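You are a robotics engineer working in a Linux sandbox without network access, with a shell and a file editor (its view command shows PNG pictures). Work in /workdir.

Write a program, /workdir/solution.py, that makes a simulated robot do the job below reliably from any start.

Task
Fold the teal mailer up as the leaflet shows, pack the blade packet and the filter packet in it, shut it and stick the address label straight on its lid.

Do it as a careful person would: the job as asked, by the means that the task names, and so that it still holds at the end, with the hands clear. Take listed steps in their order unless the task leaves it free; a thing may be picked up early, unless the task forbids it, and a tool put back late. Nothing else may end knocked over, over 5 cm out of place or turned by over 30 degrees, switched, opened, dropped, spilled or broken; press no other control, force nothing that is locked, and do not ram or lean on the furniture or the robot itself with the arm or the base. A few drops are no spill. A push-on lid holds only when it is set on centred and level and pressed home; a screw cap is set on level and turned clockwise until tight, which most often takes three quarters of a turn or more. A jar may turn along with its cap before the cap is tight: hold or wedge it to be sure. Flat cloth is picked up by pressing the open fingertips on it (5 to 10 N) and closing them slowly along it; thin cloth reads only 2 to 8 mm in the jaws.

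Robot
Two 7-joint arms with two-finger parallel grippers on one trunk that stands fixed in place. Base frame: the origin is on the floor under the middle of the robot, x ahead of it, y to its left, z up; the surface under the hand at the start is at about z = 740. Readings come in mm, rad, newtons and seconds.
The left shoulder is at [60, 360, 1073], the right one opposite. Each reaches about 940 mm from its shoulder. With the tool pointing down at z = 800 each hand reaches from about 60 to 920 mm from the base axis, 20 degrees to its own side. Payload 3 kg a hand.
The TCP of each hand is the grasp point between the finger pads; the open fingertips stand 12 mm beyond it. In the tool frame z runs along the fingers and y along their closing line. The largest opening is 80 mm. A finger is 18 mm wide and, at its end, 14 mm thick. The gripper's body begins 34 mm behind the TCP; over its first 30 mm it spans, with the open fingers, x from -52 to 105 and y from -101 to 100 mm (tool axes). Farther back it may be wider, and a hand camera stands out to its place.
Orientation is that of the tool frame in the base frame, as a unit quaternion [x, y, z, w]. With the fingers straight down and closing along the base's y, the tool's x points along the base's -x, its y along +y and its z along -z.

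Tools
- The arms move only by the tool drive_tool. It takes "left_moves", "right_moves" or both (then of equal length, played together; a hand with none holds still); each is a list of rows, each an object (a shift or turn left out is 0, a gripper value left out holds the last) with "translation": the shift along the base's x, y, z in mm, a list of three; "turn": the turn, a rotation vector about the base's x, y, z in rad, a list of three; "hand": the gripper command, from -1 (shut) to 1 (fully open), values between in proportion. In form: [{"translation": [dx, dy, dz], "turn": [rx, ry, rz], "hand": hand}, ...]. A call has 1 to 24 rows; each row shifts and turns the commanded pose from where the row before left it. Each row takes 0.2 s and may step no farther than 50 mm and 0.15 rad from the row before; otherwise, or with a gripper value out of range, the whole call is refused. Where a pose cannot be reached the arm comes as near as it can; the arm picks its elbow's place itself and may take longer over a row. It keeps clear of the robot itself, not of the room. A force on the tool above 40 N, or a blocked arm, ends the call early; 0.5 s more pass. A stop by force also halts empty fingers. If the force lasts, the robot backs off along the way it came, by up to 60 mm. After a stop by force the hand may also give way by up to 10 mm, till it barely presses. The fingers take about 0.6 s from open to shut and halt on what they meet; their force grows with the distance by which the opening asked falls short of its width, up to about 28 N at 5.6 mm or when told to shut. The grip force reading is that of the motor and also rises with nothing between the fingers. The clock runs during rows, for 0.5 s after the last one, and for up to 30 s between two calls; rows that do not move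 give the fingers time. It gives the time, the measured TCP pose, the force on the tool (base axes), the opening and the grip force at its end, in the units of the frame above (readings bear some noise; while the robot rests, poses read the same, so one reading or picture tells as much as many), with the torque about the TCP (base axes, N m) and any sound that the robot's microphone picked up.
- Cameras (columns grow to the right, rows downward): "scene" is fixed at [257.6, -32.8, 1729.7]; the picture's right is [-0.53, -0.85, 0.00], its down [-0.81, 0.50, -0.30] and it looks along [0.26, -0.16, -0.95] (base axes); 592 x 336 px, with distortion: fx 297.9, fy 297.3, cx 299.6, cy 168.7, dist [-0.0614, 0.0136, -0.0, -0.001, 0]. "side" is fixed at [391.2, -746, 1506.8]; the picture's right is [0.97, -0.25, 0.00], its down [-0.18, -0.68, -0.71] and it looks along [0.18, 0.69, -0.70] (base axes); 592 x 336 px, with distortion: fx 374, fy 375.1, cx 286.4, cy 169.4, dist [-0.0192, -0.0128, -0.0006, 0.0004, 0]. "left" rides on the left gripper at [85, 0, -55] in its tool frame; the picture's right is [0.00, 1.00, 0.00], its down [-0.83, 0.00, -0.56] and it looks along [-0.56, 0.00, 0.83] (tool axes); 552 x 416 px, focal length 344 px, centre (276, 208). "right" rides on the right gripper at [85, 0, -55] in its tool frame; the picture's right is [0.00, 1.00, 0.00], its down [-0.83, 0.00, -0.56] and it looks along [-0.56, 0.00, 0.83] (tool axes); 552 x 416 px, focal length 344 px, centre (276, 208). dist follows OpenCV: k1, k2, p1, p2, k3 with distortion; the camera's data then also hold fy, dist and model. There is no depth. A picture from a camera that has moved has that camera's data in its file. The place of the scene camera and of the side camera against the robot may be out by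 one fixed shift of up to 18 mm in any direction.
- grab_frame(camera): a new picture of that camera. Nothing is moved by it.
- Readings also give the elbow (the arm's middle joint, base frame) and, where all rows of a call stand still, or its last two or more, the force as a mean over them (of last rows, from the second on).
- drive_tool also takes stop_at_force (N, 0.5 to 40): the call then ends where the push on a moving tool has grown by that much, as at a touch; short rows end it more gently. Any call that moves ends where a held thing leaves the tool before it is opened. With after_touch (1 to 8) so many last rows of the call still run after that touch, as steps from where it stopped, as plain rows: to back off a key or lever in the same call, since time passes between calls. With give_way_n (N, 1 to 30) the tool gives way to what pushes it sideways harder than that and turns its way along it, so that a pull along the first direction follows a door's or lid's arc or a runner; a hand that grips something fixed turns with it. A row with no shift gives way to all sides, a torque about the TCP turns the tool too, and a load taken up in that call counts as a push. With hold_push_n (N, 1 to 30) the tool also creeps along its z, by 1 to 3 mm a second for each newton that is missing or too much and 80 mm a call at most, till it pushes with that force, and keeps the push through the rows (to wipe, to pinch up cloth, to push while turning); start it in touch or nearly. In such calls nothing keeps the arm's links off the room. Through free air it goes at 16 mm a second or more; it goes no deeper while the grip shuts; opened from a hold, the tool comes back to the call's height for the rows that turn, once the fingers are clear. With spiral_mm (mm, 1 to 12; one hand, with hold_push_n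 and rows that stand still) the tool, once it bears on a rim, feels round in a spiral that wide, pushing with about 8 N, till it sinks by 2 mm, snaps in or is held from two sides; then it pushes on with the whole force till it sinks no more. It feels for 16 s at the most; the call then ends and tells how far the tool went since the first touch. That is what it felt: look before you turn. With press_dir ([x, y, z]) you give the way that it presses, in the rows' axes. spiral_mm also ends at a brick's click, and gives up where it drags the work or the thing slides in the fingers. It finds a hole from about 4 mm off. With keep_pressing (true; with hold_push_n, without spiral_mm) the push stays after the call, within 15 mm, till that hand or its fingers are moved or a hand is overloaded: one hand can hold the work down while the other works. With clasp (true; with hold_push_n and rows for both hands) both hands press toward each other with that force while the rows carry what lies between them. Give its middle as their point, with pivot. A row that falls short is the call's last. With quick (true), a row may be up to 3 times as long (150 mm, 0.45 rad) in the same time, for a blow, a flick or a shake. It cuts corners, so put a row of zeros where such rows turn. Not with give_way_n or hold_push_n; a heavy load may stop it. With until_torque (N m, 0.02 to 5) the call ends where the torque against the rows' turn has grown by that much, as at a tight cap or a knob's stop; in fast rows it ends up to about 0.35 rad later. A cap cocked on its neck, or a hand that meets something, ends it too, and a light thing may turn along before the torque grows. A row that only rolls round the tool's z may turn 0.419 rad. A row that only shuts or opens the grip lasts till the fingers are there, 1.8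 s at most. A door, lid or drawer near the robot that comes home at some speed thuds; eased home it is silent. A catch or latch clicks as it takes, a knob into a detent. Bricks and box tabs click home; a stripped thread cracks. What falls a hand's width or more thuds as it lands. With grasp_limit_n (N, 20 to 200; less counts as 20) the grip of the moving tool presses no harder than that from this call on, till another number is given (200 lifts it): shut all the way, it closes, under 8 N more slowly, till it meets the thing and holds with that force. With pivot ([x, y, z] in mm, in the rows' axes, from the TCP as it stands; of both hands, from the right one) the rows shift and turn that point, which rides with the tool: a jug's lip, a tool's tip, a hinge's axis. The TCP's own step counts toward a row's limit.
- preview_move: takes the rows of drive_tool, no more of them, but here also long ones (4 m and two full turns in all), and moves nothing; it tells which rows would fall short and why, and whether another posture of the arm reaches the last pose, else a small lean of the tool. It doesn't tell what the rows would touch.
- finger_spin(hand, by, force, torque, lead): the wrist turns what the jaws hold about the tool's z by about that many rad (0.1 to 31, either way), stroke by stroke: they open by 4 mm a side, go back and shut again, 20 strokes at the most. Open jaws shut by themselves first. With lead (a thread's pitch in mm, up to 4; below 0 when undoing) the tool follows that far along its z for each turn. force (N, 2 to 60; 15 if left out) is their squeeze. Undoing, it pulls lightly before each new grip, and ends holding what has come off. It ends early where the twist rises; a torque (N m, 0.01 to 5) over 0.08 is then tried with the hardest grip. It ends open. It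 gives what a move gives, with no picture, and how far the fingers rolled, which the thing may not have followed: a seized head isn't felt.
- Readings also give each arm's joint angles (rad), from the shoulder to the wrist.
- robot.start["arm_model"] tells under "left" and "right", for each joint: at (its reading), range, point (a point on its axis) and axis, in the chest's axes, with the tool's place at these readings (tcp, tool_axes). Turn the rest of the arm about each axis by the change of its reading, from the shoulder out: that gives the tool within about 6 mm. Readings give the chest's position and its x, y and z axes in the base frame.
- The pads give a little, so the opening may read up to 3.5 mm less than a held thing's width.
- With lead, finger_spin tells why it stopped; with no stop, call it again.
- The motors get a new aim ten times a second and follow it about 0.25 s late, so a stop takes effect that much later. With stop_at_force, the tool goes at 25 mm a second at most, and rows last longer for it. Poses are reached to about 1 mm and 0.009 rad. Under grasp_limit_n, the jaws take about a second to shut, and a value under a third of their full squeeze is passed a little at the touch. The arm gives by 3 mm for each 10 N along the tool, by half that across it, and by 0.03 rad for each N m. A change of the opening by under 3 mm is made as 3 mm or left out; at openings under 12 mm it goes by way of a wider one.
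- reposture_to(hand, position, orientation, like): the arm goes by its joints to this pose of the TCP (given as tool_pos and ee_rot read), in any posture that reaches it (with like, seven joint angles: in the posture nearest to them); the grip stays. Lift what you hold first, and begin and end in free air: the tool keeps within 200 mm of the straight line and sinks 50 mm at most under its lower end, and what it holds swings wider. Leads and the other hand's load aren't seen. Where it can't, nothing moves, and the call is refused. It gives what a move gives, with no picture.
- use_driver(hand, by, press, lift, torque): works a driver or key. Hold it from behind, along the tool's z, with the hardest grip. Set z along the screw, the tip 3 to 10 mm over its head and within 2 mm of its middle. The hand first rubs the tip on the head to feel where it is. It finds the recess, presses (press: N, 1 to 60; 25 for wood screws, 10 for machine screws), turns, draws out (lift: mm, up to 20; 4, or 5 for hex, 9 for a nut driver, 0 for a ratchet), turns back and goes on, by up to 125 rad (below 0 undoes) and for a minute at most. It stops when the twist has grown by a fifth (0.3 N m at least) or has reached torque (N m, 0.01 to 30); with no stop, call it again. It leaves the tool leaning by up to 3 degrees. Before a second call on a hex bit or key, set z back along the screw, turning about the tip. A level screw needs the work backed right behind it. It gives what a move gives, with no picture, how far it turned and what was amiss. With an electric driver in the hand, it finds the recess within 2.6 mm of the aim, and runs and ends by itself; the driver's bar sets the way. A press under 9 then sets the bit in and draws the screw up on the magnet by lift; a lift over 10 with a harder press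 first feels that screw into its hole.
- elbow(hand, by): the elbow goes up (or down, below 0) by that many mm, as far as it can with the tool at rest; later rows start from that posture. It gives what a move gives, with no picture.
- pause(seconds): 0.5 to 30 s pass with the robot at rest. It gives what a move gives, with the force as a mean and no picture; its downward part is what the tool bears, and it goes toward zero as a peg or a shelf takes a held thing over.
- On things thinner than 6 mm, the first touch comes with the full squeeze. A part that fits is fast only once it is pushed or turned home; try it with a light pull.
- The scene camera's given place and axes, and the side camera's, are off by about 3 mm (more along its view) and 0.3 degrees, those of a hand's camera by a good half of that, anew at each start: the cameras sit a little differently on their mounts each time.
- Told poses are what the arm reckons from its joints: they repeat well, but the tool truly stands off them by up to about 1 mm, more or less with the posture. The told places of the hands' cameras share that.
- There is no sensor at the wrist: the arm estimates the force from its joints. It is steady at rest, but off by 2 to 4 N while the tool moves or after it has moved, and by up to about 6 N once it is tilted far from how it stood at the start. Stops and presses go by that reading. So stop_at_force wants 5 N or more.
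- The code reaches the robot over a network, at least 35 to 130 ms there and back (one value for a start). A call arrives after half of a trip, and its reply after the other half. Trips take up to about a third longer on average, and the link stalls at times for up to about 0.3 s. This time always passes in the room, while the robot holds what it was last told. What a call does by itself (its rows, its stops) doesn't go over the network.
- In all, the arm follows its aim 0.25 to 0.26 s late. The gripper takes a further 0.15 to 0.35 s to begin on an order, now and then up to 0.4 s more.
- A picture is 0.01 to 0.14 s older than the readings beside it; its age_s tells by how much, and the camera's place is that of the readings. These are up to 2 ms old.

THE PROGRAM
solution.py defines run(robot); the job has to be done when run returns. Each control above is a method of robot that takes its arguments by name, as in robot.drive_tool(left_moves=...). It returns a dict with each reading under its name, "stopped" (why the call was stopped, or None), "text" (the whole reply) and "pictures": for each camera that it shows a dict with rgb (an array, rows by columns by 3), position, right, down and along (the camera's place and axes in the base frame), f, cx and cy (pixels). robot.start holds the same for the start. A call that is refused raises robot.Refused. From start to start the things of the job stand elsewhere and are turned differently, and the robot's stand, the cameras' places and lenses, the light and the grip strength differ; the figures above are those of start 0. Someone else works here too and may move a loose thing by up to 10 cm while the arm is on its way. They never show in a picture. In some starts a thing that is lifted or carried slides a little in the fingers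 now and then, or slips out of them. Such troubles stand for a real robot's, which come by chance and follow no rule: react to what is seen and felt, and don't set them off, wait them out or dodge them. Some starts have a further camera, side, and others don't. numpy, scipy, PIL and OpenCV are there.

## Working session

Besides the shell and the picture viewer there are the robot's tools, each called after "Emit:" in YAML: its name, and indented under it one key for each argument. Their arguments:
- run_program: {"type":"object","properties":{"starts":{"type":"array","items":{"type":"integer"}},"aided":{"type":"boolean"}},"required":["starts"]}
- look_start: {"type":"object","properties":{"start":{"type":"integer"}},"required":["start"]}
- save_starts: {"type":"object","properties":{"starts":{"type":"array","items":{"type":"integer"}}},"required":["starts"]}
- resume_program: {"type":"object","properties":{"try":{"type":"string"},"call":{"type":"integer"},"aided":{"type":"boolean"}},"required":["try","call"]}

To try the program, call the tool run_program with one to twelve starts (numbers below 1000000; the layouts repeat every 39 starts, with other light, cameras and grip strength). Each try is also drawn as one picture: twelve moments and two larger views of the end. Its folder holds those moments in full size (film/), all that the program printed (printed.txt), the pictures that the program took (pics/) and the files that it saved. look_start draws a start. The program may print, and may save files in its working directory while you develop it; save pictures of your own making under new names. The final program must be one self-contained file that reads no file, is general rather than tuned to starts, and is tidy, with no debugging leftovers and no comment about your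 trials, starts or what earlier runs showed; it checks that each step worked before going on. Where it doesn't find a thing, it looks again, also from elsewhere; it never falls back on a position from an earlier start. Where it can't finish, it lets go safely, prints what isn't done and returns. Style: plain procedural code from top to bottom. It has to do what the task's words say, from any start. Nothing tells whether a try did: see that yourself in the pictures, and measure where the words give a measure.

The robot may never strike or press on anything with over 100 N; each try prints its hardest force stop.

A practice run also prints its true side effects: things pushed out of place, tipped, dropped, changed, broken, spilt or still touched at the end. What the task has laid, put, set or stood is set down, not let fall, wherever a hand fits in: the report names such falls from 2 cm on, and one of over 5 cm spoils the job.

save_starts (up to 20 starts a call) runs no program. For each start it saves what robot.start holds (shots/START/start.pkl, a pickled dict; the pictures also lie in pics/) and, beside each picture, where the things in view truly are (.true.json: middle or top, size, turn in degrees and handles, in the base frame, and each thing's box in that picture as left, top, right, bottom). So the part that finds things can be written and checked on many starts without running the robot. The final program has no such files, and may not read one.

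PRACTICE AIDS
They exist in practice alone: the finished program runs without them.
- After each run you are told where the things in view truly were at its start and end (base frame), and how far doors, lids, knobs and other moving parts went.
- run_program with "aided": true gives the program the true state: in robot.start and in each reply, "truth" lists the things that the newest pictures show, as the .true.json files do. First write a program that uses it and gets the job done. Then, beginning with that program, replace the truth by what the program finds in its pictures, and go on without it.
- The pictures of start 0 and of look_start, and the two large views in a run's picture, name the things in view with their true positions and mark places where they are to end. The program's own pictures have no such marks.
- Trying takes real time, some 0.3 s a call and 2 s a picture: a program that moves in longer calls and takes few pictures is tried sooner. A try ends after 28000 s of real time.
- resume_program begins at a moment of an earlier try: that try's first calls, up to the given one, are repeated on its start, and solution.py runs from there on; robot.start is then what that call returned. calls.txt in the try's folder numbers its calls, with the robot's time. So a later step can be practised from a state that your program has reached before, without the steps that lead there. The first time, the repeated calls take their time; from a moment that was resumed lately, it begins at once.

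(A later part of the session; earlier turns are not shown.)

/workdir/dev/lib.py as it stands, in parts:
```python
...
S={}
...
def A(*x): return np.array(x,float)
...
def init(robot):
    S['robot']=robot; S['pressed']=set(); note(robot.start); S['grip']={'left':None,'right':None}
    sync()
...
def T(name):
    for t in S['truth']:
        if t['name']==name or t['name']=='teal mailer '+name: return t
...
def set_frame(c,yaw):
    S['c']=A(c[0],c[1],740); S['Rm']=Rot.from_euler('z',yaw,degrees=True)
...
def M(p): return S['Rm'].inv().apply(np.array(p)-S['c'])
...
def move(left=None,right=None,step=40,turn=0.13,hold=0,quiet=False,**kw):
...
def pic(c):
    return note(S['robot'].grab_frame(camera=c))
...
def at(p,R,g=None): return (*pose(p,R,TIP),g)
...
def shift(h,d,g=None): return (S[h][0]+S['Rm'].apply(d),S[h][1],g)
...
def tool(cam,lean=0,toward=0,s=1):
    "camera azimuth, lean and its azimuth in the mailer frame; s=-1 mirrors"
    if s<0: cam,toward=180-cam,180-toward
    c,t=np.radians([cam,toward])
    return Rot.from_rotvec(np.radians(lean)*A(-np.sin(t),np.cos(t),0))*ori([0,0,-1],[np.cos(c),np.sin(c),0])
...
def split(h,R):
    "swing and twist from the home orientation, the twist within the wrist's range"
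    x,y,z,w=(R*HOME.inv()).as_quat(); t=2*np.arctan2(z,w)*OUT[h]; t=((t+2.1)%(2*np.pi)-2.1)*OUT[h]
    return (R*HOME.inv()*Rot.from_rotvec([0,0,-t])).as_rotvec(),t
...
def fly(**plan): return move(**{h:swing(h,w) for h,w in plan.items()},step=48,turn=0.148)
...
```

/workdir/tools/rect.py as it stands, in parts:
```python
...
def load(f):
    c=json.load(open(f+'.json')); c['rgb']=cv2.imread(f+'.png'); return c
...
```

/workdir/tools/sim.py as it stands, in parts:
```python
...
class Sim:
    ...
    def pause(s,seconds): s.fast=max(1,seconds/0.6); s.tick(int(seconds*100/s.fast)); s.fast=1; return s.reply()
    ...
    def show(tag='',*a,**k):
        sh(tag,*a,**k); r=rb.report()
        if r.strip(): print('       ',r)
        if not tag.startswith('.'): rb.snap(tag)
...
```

```bash
cd /workdir; ls shots/31 shots/31/pics; python3 -c "
import json
d=json.load(open('shots/31/pics/000_scene.true.json')) if __import__('os').path.exists('shots/31/pics/000_scene.true.json') else None
print(json.dumps(d)[:6000])
"; cat tools/rect.py; cat tools/mont.py; cat tools/top.py; tail -5 runs/038_start31/calls.txt; ls runs | tail -5
```

```text
shots/31:
pics
start.pkl

shots/31/pics:
000_left.json
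000_left.png
000_left.true.json
000_right.json
000_right.png
000_right.true.json
000_scene.json
000_scene.png
000_scene.true.json
000_side.json
000_side.png
000_side.true.json
{"time_s": 0.0, "things": [{"name": "teal mailer", "centre": [595.0, -122.0, 741.0], "size": [176.0, 108.0, 3.0], "yaw": -90.0, "tilt": 0, "foot_top_z": [740.0, 743.0], "box": [278, 161, 355, 226]}, {"name": "blade packet", "centre": [574.0, 214.0, 748.0], "size": [110.0, 34.0, 17.0], "yaw": 47.0, "tilt": 0, "foot_top_z": [740.0, 757.0], "box": [181, 243, 221, 264]}, {"name": "teal mailer inside", "top": [599.0, -122.0, 743.0], "size": [132.0, 81.0], "yaw": -90.0}, {"name": "filter packet", "centre": [721.0, 181.0, 748.0], "size": [62.0, 42.0, 17.0], "yaw": -72.0, "tilt": 0, "foot_top_z": [740.0, 757.0], "box": [178, 186, 207, 214]}, {"name": "address label", "centre": [614.0, -404.0, 815.0], "size": [50.0, 75.0, 0.0], "yaw": -94.0, "tilt": 0, "foot_top_z": [815.0, 816.0], "box": [397, 118, 418, 136]}, {"name": "teal mailer right front ear", "centre": [514.0, -231.0, 741.0], "handles": [[518.0, -250.0, 741.0]], "moves": "turns", "axis": [-1.0, -0.01, 0.0], "pivot": [511.0, -208.0, 741.0], "now": -0.0, "shut_open": [90.0, 0.0], "box": [355, 192, 378, 215]}, {"name": "teal mailer right outer wall", "centre": [595.0, -240.0, 741.0], "moves": "turns", "axis": [-1.0, -0.01, 0.0], "pivot": [595.0, -210.0, 741.0], "now": -0.0, "shut_open": [90.0, 0.0], "box": [336, 152, 369, 196]}, {"name": "teal mailer right wall top", "centre": [596.0, -272.0, 741.0], "moves": "turns", "axis": [-1.0, -0.01, 0.0], "pivot": [596.0, -268.0, 741.0], "now": 0.0, "shut_open": [90.0, 0.0], "box": [356, 152, 370, 176]}, {"name": "teal mailer right inner wall", "centre": [596.0, -304.0, 741.0], "handles": [[596.0, -325.0, 741.0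]], "moves": "turns", "axis": [-1.0, -0.01, 0.0], "pivot": [596.0, -275.0, 741.0], "now": 0.0, "shut_open": [90.0, 0.0], "box": [358, 144, 387, 174]}, {"name": "teal mailer left inner wall", "centre": [594.0, 59.0, 741.0], "handles": [[593.0, 80.0, 741.0]], "moves": "turns", "axis": [1.0, 0.01, 0.0], "pivot": [594.0, 31.0, 741.0], "now": 0.0, "shut_open": [90.0, 0.0], "box": [237, 201, 272, 244]}, {"name": "teal mailer front wall", "centre": [512.0, -123.0, 741.0], "moves": "turns", "axis": [-0.01, 1.0, 0.0], "pivot": [541.0, -122.0, 741.0], "now": 0.0, "shut_open": [90.0, 0.0], "box": [297, 197, 364, 245]}, {"name": "teal mailer left wall top", "centre": [594.0, 28.0, 741.0], "moves": "turns", "axis": [1.0, 0.01, 0.0], "pivot": [594.0, 24.0, 741.0], "now": 0.0, "shut_open": [90.0, 0.0], "box": [256, 200, 275, 236]}, {"name": "label feeder", "centre": [659.0, -407.0, 777.0], "size": [120.0, 118.0, 75.0], "yaw": -94.0, "tilt": 0, "foot_top_z": [740.0, 815.0], "box": [369, 92, 427, 151]}, {"name": "teal mailer left front ear", "centre": [512.0, -14.0, 741.0], "handles": [[516.0, 4.0, 741.0]], "moves": "turns", "axis": [1.0, 0.01, 0.0], "pivot": [510.0, -38.0, 741.0], "now": -0.0, "shut_open": [90.0, 0.0], "box": [281, 227, 306, 249]}, {"name": "teal mailer right back ear", "centre": [677.0, -230.0, 741.0], "handles": [[673.0, -249.0, 741.0]], "moves": "turns", "axis": [-1.0, -0.01, 0.0], "pivot": [679.0, -207.0, 741.0], "now": 0.0, "shut_open": [90.0, 0.0], "box": [326, 141, 350, 160]}, {"name": "teal mailer left outer wall", "centre": [594.0, -5.0, 741.0], "moves": "turns", "axis": [1.0, 0.01, 0.0], "pivot": [594.0, -34.0, 741.0], "now": -0.0, "shut_open": [90.0, 0.0], "box": [258, 189, 295, 236]}]}
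import cv2,json,numpy as np
def load(f):
    c=json.load(open(f+'.json')); c['rgb']=cv2.imread(f+'.png'); return c
def proj(c,P):
    d=P-np.array(c['position']); z=d@np.array(c['along']); x=d@np.array(c['right'])/z; y=d@np.array(c['down'])/z
    if 'dist' in c:
        k1,k2,p1,p2,k3=c['dist']; r=x*x+y*y; s=1+k1*r+k2*r*r+k3*r**3
        x,y=x*s+2*p1*x*y+p2*(r+2*x*x), y*s+p1*(r+2*y*y)+2*p2*x*y
    return np.stack([c['cx']+c['f']*x,c['cy']+c.get('fy',c['f'])*y],-1)
def rect(c,o,a,b,ar,br,s,grid=10):
    A,B=np.meshgrid(np.arange(ar[0],ar[1],1/s),np.arange(br[1],br[0],-1/s))
    P=np.array(o,float)+A[...,None]*np.array(a,float)+B[...,None]*np.array(b,float)
    q=proj(c,P).astype(np.float32)-0.5
    im=cv2.remap(c['rgb'],q[...,0],q[...,1],cv2.INTER_CUBIC)
    if grid:
        ov=im.copy()
        for g in range(int(np.ceil(ar[0]/grid))*grid,int(ar[1]),grid):
            x=int((g-ar[0])*s); cv2.line(ov,(x,0),(x,im.shape[0]),(0,0,255),1); cv2.putText(im,str(g),(x+1,10),0,0.35,(0,255,255),1); cv2.putText(ov,str(g),(x+1,10),0,0.35,(0,255,255),1)
        for g in range(int(np.ceil(br[0]/grid))*grid,int(br[1]),grid):
            y=int((br[1]-g)*s); cv2.line(ov,(0,y),(im.shape[1],y),(0,0,255),1); cv2.putText(im,str(g),(1,y-1),0,0.35,(0,255,255),1); cv2.putText(ov,str(g),(1,y-1),0,0.35,(0,255,255),1)
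        im=cv2.addWeighted(im,0.7,ov,0.3,0)
    return im
import sys,cv2,numpy as np
def mont(files,out,cols=3,scale=1.0,labels=None):
    ims=[cv2.imread(f) if isinstance(f,str) else f for f in files]
    h=max(i.shape[0] for i in ims); w=max(i.shape[1] for i in ims)
    rows=(len(ims)+cols-1)//cols
    M=np.zeros((rows*h,cols*w,3),np.uint8)
    for k,i in enumerate(ims):
        i=i.copy()
        lab=labels[k] if labels else (files[k][-24:] if isinstance(files[k],str) else '')
        cv2.putText(i,lab,(4,14),cv2.FONT_HERSHEY_SIMPLEX,0.45,(0,255,255),1)
        M[k//cols*h:k//cols*h+i.shape[0],k%cols*w:k%cols*w+i.shape[1]]=i
    if scale!=1: M=cv2.resize(M,None,fx=scale,fy=scale,interpolation=cv2.INTER_CUBIC if scale>1 else cv2.INTER_AREA)
    cv2.imwrite(out,M)
if __name__=='__main__':
    mont(sys.argv[4:],sys.argv[1],int(sys.argv[2]),float(sys.argv[3]))
import sys,glob,json,cv2,numpy as np
sys.path.insert(0,'/workdir/tools')
from rect import *; from mont import mont
ims=[];L=[]
for s in map(int,sys.argv[2:]):
    c=load(f'/workdir/shots/{s}/pics/000_{sys.argv[1]}')
    im=rect(c,(0,0,740),(0,-1,0),(1,0,0),(-550,600),(150,1050),0.42,grid=100); ims.append(im); L.append(str(s))
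mont(ims,'/workdir/out/m.png',4,1,L)
265 635.9 s grab_frame
266 656.5 s pause
267 656.6 s grab_frame
268 677.2 s pause
269 677.3 s grab_frame
034_start31
035_start31
036_start31
037_start31
038_start31
```

View /workdir/start0/pics/000_scene.png

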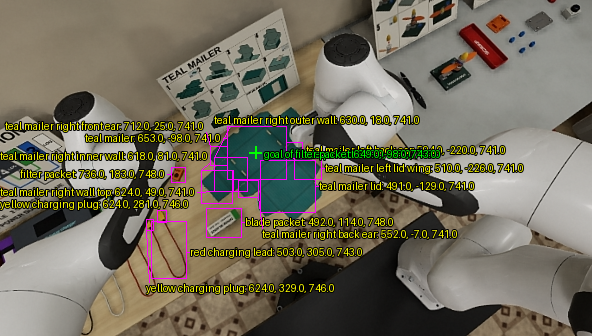

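```bash
cd /workdir; python3 - <<'E'
import json,glob,numpy as np
for s in range(39):
    th={}
    for f in glob.glob(f'shots/{s}/pics/*.true.json'):
        for t in json.load(open(f))['things']: th[t['name']]=t
    l,f=th.get('address label'),th.get('label feeder')
    cams=[x.split('_')[-1][:-4] for x in glob.glob(f'shots/{s}/pics/*.png')]
    if l and f:
        d=np.array(l['centre'])-f['centre']; a=np.radians(f['yaw']); 
        print(s,'side' in cams,'lab',l['centre'],l['size'],l['yaw'],'feed',f['centre'],f['size'],f['yaw'],'rel',np.round([d[0]*np.cos(a)+d[1]*np.sin(a),-d[0]*np.sin(a)+d[1]*np.cos(a)],1))
    else: print(s,'side' in cams,l and l['centre'],f and (f['centre'],f['yaw']))
E
cat > dev/e2.py <<'E'
def run(robot):
    init(robot); pic('scene'); l=T('address label'); f=T('label feeder'); print(l,f)
    set_frame(l['centre'],l['yaw'])
    # label frame: v points from the free end to the feeder
    for p,R in((A(0,40,230),tool(-90,0,0)),(A(0,-40,150),tool(-90,0,0)),(A(-70,-20,110),tool(180,20,180)),(A(-90,-20,70),tool(180,35,180))):
        fly(right=at(p+A(0,0,0),R,80)); pic('right'); show('look',['right'])
E
tools/mk dev/e2.py
```

```text
0 True [644.0, -459.0, 815.0] None
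1 True lab [674.0, -301.0, 815.0] [50.0, 75.0, 0.0] -92.0 feed [719.0, -303.0, 777.0] [120.0, 118.0, 75.0] -92.0 rel [ -0.4 -45. ]
2 True [794.0, -359.0, 815.0] None
3 True lab [623.0, -409.0, 815.0] [50.0, 75.0, 0.0] -62.0 feed [663.0, -388.0, 777.0] [120.0, 118.0, 75.0] -62.0 rel [ -0.2 -45.2]
4 True [603.0, -460.0, 815.0] None
5 True lab [639.0, -369.0, 815.0] [50.0, 75.0, 0.0] -85.0 feed [684.0, -365.0, 777.0] [120.0, 118.0, 75.0] -85.0 rel [  0.1 -45.2]
6 True lab [610.0, -366.0, 815.0] [50.0, 75.0, 0.0] -86.0 feed [656.0, -362.0, 777.0] [120.0, 118.0, 75.0] -86.0 rel [  0.8 -46.2]
7 True lab [589.0, -449.0, 815.0] [50.0, 75.0, 0.0] -64.0 feed [630.0, -429.0, 777.0] [120.0, 118.0, 75.0] -64.0 rel [  0.  -45.6]
8 True lab [546.0, -449.0, 815.0] [50.0, 75.0, 0.0] -92.0 feed [591.0, -450.0, 777.0] [120.0, 118.0, 75.0] -92.0 rel [  0.6 -45. ]
9 True lab [580.0, -327.0, 815.0] [50.0, 75.0, 0.0] -100.0 feed [624.0, -336.0, 777.0] [120.0, 118.0, 75.0] -100.0 rel [ -1.2 -44.9]
10 True lab [644.0, -366.0, 815.0] [50.0, 75.0, 0.0] -69.0 feed [686.0, -349.0, 777.0] [120.0, 118.0, 75.0] -69.0 rel [  0.8 -45.3]
11 True lab [681.0, -314.0, 815.0] [50.0, 75.0, 0.0] -114.0 feed [723.0, -332.0, 777.0] [120.0, 118.0, 75.0] -114.0 rel [  0.6 -45.7]
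12 True lab [720.0, -355.0, 815.0] [50.0, 75.0, 0.0] -81.0 feed [764.0, -348.0, 777.0] [120.0, 118.0, 75.0] -81.0 rel [  0.  -44.6]
13 True [772.0, -424.0, 815.0] None
14 True lab [556.0, -402.0, 815.0] [50.0, 75.0, 0.0] -95.0 feed [601.0, -406.0, 777.0] [120.0, 118.0, 75.0] -95.0 rel [ -0.1 -45.2]
15 True [736.0, -312.0, 815.0] None
16 True [609.0, -414.0, 815.0] None
17 True [675.0, -330.0, 815.0] None
18 True lab [693.0, -324.0, 815.0] [50.0, 75.0, 0.0] -94.0 feed [738.0, -327.0, 777.0] [120.0, 118.0, 75.0] -94.0 rel [  0.1 -45.1]
19 True [700.0, -352.0, 815.0] None
20 True lab [685.0, -400.0, 815.0] [50.0, 75.0, 0.0] -108.0 feed [728.0, -414.0, 777.0] [120.0, 118.0, 75.0] -108.0 rel [ -0.  -45.2]
21 True lab [600.0, -378.0, 815.0] [50.0, 75.0, 0.0] -93.0 feed [646.0, -381.0, 777.0] [120.0, 118.0, 75.0] -93.0 rel [ -0.6 -46.1]
22 True lab [725.0, -316.0, 815.0] [50.0, 75.0, 0.0] -62.0 feed [765.0, -295.0, 777.0] [120.0, 118.0, 75.0] -62.0 rel [ -0.2 -45.2]
23 True [696.0, -330.0, 815.0] None
24 True lab [644.0, -334.0, 815.0] [50.0, 75.0, 0.0] -117.0 feed [685.0, -354.0, 777.0] [120.0, 118.0, 75.0] -117.0 rel [  0.8 -45.6]
25 True [758.0, -436.0, 815.0] None
26 True lab [570.0, -335.0, 815.0] [50.0, 75.0, 0.0] -83.0 feed [615.0, -330.0, 777.0] [120.0, 118.0, 75.0] -83.0 rel [ -0.5 -45.3]
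27 True [676.0, -344.0, 815.0] None
28 True lab [558.0, -330.0, 815.0] [50.0, 75.0, 0.0] -114.0 feed [600.0, -349.0, 777.0] [120.0, 118.0, 75.0] -114.0 rel [ -0.3 -46.1]
29 True lab [458.0, -462.0, 815.0] [50.0, 75.0, 0.0] -66.0 feed [500.0, -444.0, 777.0] [120.0, 118.0, 75.0] -66.0 rel [ -0.6 -45.7]
30 True lab [651.0, -228.0, 815.0] [50.0, 75.0, 0.0] -112.0 feed [693.0, -245.0, 777.0] [120.0, 118.0, 75.0] -112.0 rel [ -0.  -45.3]
31 True lab [614.0, -404.0, 815.0] [50.0, 75.0, 0.0] -94.0 feed [659.0, -407.0, 777.0] [120.0, 118.0, 75.0] -94.0 rel [  0.1 -45.1]
32 True lab [722.0, -279.0, 815.0] [50.0, 75.0, 0.0] -65.0 feed [763.0, -260.0, 777.0] [120.0, 118.0, 75.0] -65.0 rel [ -0.1 -45.2]
33 True lab [640.0, -256.0, 815.0] [50.0, 75.0, 0.0] -54.0 feed [677.0, -229.0, 777.0] [120.0, 118.0, 75.0] -54.0 rel [  0.1 -45.8]
34 True lab [656.0, -359.0, 815.0] [50.0, 75.0, 0.0] -112.0 feed [698.0, -376.0, 777.0] [120.0, 118.0, 75.0] -112.0 rel [ -0.  -45.3]
35 True lab [574.0, -268.0, 815.0] [50.0, 75.0, 0.0] -89.0 feed [619.0, -267.0, 777.0] [120.0, 118.0, 75.0] -89.0 rel [  0.2 -45. ]
36 True lab [549.0, -392.0, 815.0] [50.0, 75.0, 0.0] -101.0 feed [593.0, -400.0, 777.0] [120.0, 118.0, 75.0] -101.0 rel [  0.5 -44.7]
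37 True [761.0, -477.0, 815.0] None
38 True [655.0, -330.0, 815.0] None
```

Emit:
resume_program:
  try: "036_start31"
  call: 217
  aided: true

```text
start 31: the program ran to its end; ended at 530 s after 9 calls; force stops 0; side effects: none; picture: runs/039_start31/film.png
truly, at the start (base frame, mm): teal mailer middle [595.0, -122.0, 741.0], turned -90.0 degrees; blade packet middle [574.0, 214.0, 748.0], turned 47.0 degrees; teal mailer inside top [599.0, -122.0, 743.0], turned -90.0 degrees; filter packet middle [721.0, 181.0, 748.0], turned -72.0 degrees; address label middle [614.0, -404.0, 815.0], turned -94.0 degrees; teal mailer right front ear middle [514.0, -231.0, 741.0], turned to -0.0 degrees (shut 90.0, open 0.0); teal mailer right outer wall middle [595.0, -240.0, 741.0], turned to -0.0 degrees (shut 90.0, open 0.0); teal mailer right wall top middle [596.0, -272.0, 741.0], turned to 0.0 degrees (shut 90.0, open 0.0); teal mailer right inner wall middle [596.0, -304.0, 741.0], turned to 0.0 degrees (shut 90.0, open 0.0); teal mailer left inner wall middle [594.0, 59.0, 741.0], turned to 0.0 degrees (shut 90.0, open 0.0); teal mailer front wall middle [512.0, -123.0, 741.0], turned to 0.0 degrees (shut 90.0, open 0.0); teal mailer left wall top middle [594.0, 28.0, 741.0], turned to 0.0 degrees (shut 90.0, open 0.0); label feeder middle [659.0, -407.0, 777.0], turned -94.0 degrees; teal mailer left front ear middle [512.0, -14.0, 741.0], turned to -0.0 degrees (shut 90.0, open 0.0); teal mailer right back ear middle [677.0, -230.0, 741.0], turned to 0.0 degrees (shut 90.0, open 0.0); teal mailer left outer wall middle [594.0, -5.0, 741.0], turned to -0.0 degrees (shut 90.0, open 0.0)
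truly, at the end (base frame, mm): teal mailer middle [571.0, 0.0, 741.0], turned 90.0 degrees; blade packet middle [588.0, 202.0, 748.0], turned 29.0 degrees; teal mailer inside top [567.0, 0.0, 743.0], turned 90.0 degrees; filter packet middle [720.0, 189.0, 748.0], turned -77.0 degrees; address label middle [614.0, -404.0, 815.0], turned -94.0 degrees; label feeder middle [659.0, -407.0, 777.0], turned -94.0 degrees; teal mailer left wall top middle [571.0, -85.0, 800.0], turned to 89.3 degrees (shut 90.0, open 0.0); teal mailer left outer wall middle [571.0, -88.0, 771.0], turned to 89.5 degrees (shut 90.0, open 0.0); teal mailer left inner wall middle [571.0, -81.0, 771.0], turned to 90.0 degrees (shut 90.0, open 0.0); teal mailer left lid wing middle [466.0, -75.0, 827.0], turned to 94.0 degrees (shut 90.0, open 0.0); red charging lead middle [603.0, 355.0, 743.0]; teal mailer right lid wing middle [466.0, 75.0, 827.0], turned to 95.1 degrees (shut 90.0, open 0.0); teal mailer right wall top middle [571.0, 85.0, 800.0], turned to 88.6 degrees (shut 90.0, open 0.0); teal mailer front wall middle [625.0, 0.0, 770.0], turned to 88.9 degrees (shut 90.0, open 0.0); red charging lead middle [603.0, 463.0, 743.0]; teal mailer right outer wall middle [571.0, 89.0, 771.0], turned to 89.5 degrees (shut 90.0, open 0.0)
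truly, parts that move: teal mailer right front ear turns from 90 (shut) to 0 (open) degrees: -0 at the start, -0 to -0 on the way, -0 at the end; teal mailer right outer wall turns from 90 (shut) to 0 (open) degrees: -0 at the start, -0 to 89.5 on the way, 89.5 at the end; teal mailer right wall top turns from 90 (shut) to 0 (open) degrees: 0 at the start, 0 to 88.6 on the way, 88.6 at the end; teal mailer right inner wall turns from 90 (shut) to 0 (open) degrees: 0 at the start, 0 to 90.6 on the way, 90.6 at the end; teal mailer left inner wall turns from 90 (shut) to 0 (open) degrees: 0 at the start, 0 to 90 on the way, 90 at the end; teal mailer front wall turns from 90 (shut) to 0 (open) degrees: 0 at the start, 0 to 88.9 on the way, 88.9 at the end; teal mailer left wall top turns from 90 (shut) to 0 (open) degrees: 0 at the start, 0 to 89.3 on the way, 89.3 at the end; teal mailer left front ear turns from 90 (shut) to 0 (open) degrees: -0 at the start, -0 to -0 on the way, -0 at the end
{'name': 'address label', 'centre': [614.0, -404.0, 815.0], 'size': [50.0, 75.0, 0.0], 'yaw': -94.0, 'tilt': 1, 'foot_top_z': [814.0, 816.0]} {'name': 'label feeder', 'centre': [659.0, -407.0, 777.0], 'size': [120.0, 118.0, 75.0], 'yaw': -94.0, 'tilt': 0, 'foot_top_z': [740.0, 815.0]}
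522.0 look | r tip[0.5, 40.6, 229.9] F[-1.8, 2.2, -1.5] g79.9 | box[-400, -71, 1] y90.0 t0 | riw=91 rlw=95 row=90 rwt=89 tf=94
524.0 look | r tip[-0.5, -39.5, 149.4] F[-0.8, 1.8, -1.6] g79.9 | box[-400, -71, 1] y90.0 t0 | lwt=89 riw=91 rlw=95 row=90 rwt=89
527.8 look | r tip[-70.4, -18.8, 109.7] F[0.4, 2.3, -2.6] g79.9 | box[-400, -71, 1] y90.0 t0 | liw=90 llw=94 low=90 lwt=89 riw=91 rlw=95 row=90 rwt=89
529.7 look | r tip[-89.0, -19.3, 69.7] F[-0.5, 1.8, -0.5] g79.9 | box[-400, -71, 1] y90.0 t0 | fw=89 liw=90 llw=94 low=90 lwt=89 rlw=95 row=90 rwt=89
```

```bash
cd /workdir; ls runs/039_start31/pics | tail -20; python3 tools/mont.py out/m.png 2 1.3 $(ls runs/039_start31/pics/*right.png | tail -4)
```

```text
257_scene.json
257_scene.png
258_scene.json
258_scene.png
260_right.json
260_right.png
262_right.json
262_right.png
264_right.json
264_right.png
266_right.json
266_right.png
```

View /workdir/out/m.png

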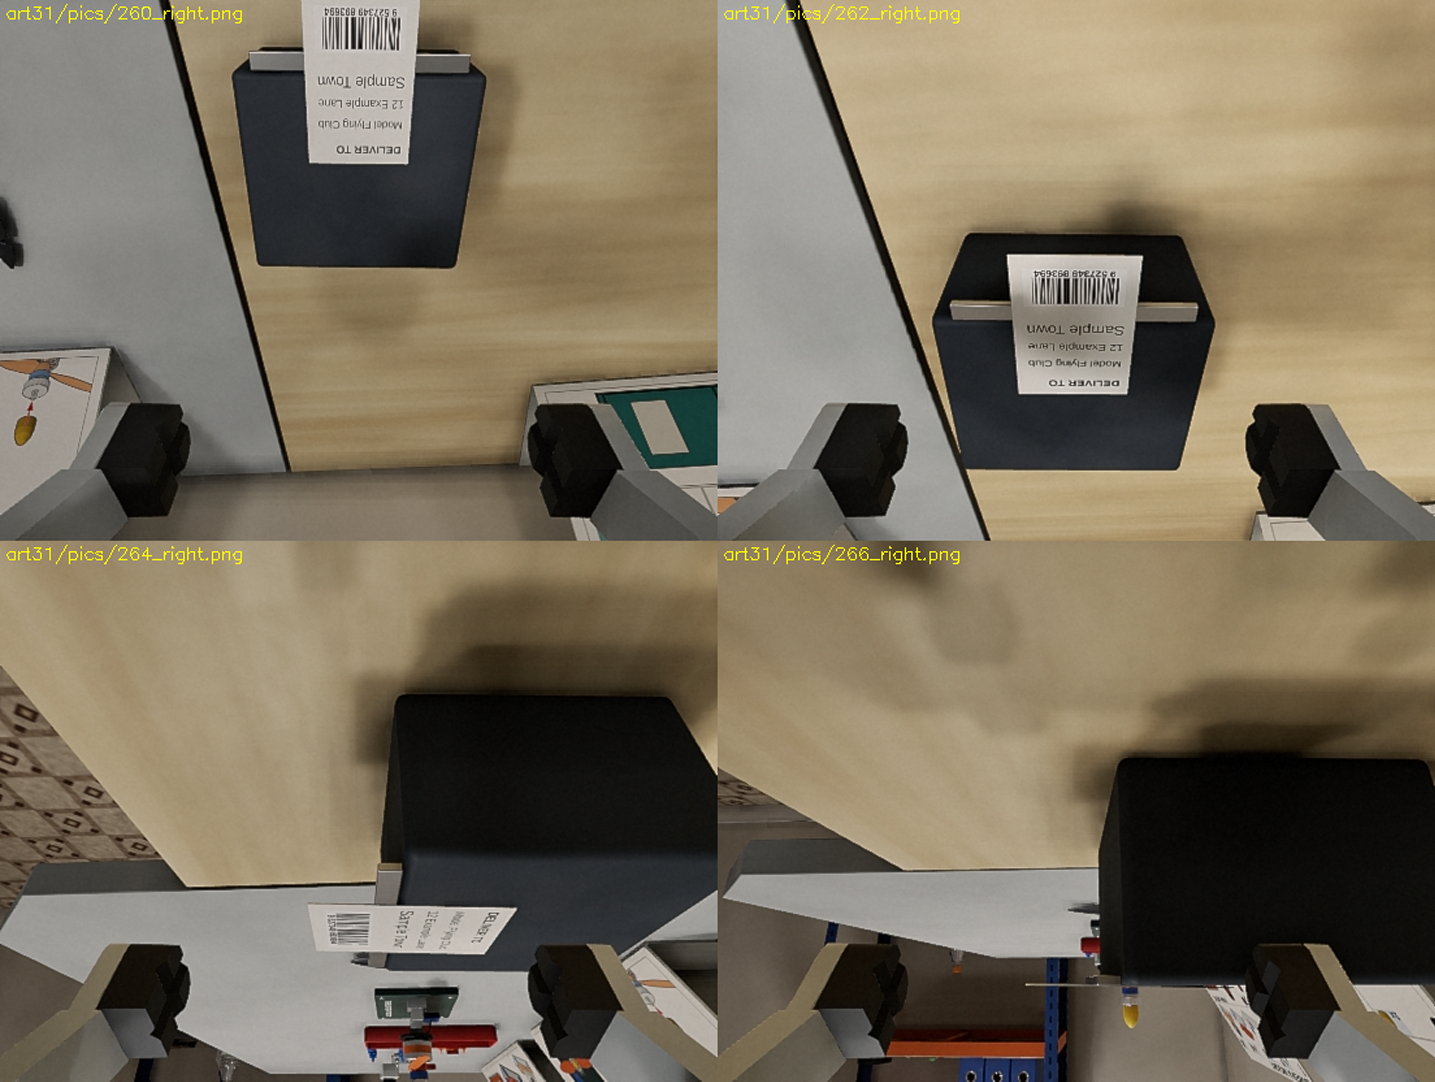

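```bash
cd /workdir; cat > dev/e2.py <<'E'
def lab(tag):
    pic('right'); l=T('address label'); print('   label',tag,l and (np.round(M(l['centre']),1).tolist(),l['size'],l['yaw'],l['tilt'],l['foot_top_z']))
def run(robot):
    init(robot); pic('scene'); l=T('address label'); S['q']=1
    set_frame(l['centre'],l['yaw'])
    R=tool(0,55,-90); 
    fly(right=at(A(0,-70,150),R,24)); show('near',['right'])
    move(right=[at(A(0,-50,76),R),at(A(0,-20,76),R)],step=10,hold=1); show('under',['right']); lab('under')
    move(right=[at(A(0,-23.5,77.5),R,12),at(A(0,-27,79),R,0)],step=2,hold=4); show('pinched',['right']); lab('pinched')
    for s in (10,25,40,52,70):
        L=13.5+s; move(right=at(A(0,-14+s-L*0.766,75+L*0.643),R),step=4,hold=2); show('peel %d'%s,['right']); lab(s)
    move(right=shift('right',[0,0,60]),hold=3); lab('up'); pause(3); lab('up'); pic('side')
E
tools/mk dev/e2.py
```

```text
(no output)
```

Emit:
resume_program:
  try: "036_start31"
  call: 217
  aided: true

```text
start 31: the program ran to its end; ended at 528 s after 3 calls; force stops 0; side effects: none; picture: runs/040_start31/film.png
truly, at the start (base frame, mm): teal mailer middle [595.0, -122.0, 741.0], turned -90.0 degrees; blade packet middle [574.0, 214.0, 748.0], turned 47.0 degrees; teal mailer inside top [599.0, -122.0, 743.0], turned -90.0 degrees; filter packet middle [721.0, 181.0, 748.0], turned -72.0 degrees; address label middle [614.0, -404.0, 815.0], turned -94.0 degrees; teal mailer right front ear middle [514.0, -231.0, 741.0], turned to -0.0 degrees (shut 90.0, open 0.0); teal mailer right outer wall middle [595.0, -240.0, 741.0], turned to -0.0 degrees (shut 90.0, open 0.0); teal mailer right wall top middle [596.0, -272.0, 741.0], turned to 0.0 degrees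 (shut 90.0, open 0.0); teal mailer right inner wall middle [596.0, -304.0, 741.0], turned to 0.0 degrees (shut 90.0, open 0.0); teal mailer left inner wall middle [594.0, 59.0, 741.0], turned to 0.0 degrees (shut 90.0, open 0.0); teal mailer front wall middle [512.0, -123.0, 741.0], turned to 0.0 degrees (shut 90.0, open 0.0); teal mailer left wall top middle [594.0, 28.0, 741.0], turned to 0.0 degrees (shut 90.0, open 0.0); label feeder middle [659.0, -407.0, 777.0], turned -94.0 degrees; teal mailer left front ear middle [512.0, -14.0, 741.0], turned to -0.0 degrees (shut 90.0, open 0.0); teal mailer right back ear middle [677.0, -230.0, 741.0], turned to 0.0 degrees (shut 90.0, open 0.0); teal mailer left outer wall middle [594.0, -5.0, 741.0], turned to -0.0 degrees (shut 90.0, open 0.0)
truly, at the end (base frame, mm): teal mailer middle [571.0, 0.0, 741.0], turned 90.0 degrees; blade packet middle [588.0, 202.0, 748.0], turned 29.0 degrees; teal mailer inside top [567.0, 0.0, 743.0], turned 90.0 degrees; filter packet middle [720.0, 189.0, 748.0], turned -77.0 degrees; address label middle [614.0, -404.0, 815.0], turned -94.0 degrees; label feeder middle [659.0, -407.0, 777.0], turned -94.0 degrees; red charging lead middle [603.0, 355.0, 743.0]; teal mailer right lid wing middle [466.0, 75.0, 827.0], turned to 95.1 degrees (shut 90.0, open 0.0); teal mailer right wall top middle [571.0, 85.0, 800.0], turned to 88.6 degrees (shut 90.0, open 0.0); cracked propeller middle [658.0, -675.0, 745.0], turned -6.0 degrees; red charging lead middle [603.0, 463.0, 743.0]; teal mailer right outer wall middle [571.0, 89.0, 771.0], turned to 89.5 degrees (shut 90.0, open 0.0); teal mailer left wall top middle [571.0, -85.0, 800.0], turned to 89.3 degrees (shut 90.0, open 0.0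); teal mailer left outer wall middle [571.0, -88.0, 771.0], turned to 89.5 degrees (shut 90.0, open 0.0); teal mailer right inner wall middle [571.0, 82.0, 771.0], turned to 90.6 degrees (shut 90.0, open 0.0); teal mailer left inner wall middle [571.0, -81.0, 771.0], turned to 90.0 degrees (shut 90.0, open 0.0)
truly, parts that move: teal mailer right front ear turns from 90 (shut) to 0 (open) degrees: -0 at the start, -0 to -0 on the way, -0 at the end; teal mailer right outer wall turns from 90 (shut) to 0 (open) degrees: -0 at the start, -0 to 89.5 on the way, 89.5 at the end; teal mailer right wall top turns from 90 (shut) to 0 (open) degrees: 0 at the start, 0 to 88.6 on the way, 88.6 at the end; teal mailer right inner wall turns from 90 (shut) to 0 (open) degrees: 0 at the start, 0 to 90.6 on the way, 90.6 at the end; teal mailer left inner wall turns from 90 (shut) to 0 (open) degrees: 0 at the start, 0 to 90 on the way, 90 at the end; teal mailer front wall turns from 90 (shut) to 0 (open) degrees: 0 at the start, 0 to 0 on the way, 0 at the end; teal mailer left wall top turns from 90 (shut) to 0 (open) degrees: 0 at the start, 0 to 89.3 on the way, 89.3 at the end; teal mailer left front ear turns from 90 (shut) to 0 (open) degrees: -0 at the start, -0 to -0 on the way, -0 at the end
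525.4 near | r tip[0.4, -70.3, 148.5] F[-3.6, 2.2, 3.2] g24.5 q[-0.9 -0.3  1.   2.4  0.3  0.9 -0.1] [-1.5 -1.3  1.8  2.7  2.7  0.8 -3.1] | box[-400, -71, 1] y90.0 t0 | low=90 lwt=89 riw=91 rlw=95 row=90 rwt=89
  REACH ['right hand out of reach, approached as far as the arm can: row 8 (row 8: joint 5 at its end (1 is at the shoulder); short by 11.0 mm and 0.0 rad)']
527.5 abort | l tip[-696.2, -142.6, 248.0] F[-1.7, -0.6, 0.7] g39.8 | r tip[0.9, -51.9, 85.6] F[-2.7, 0.5, 2.1] g24.5 q[-0.9 -0.3  1.   2.4  0.3  0.9 -0.1] [-1.6 -1.4  2.   2.6  2.9  0.9 -3.1] | box[-400, -71, 1] y90.0 t0 | liw=90 low=90 lwt=89 riw=91 rlw=95 row=90 rwt=89
```

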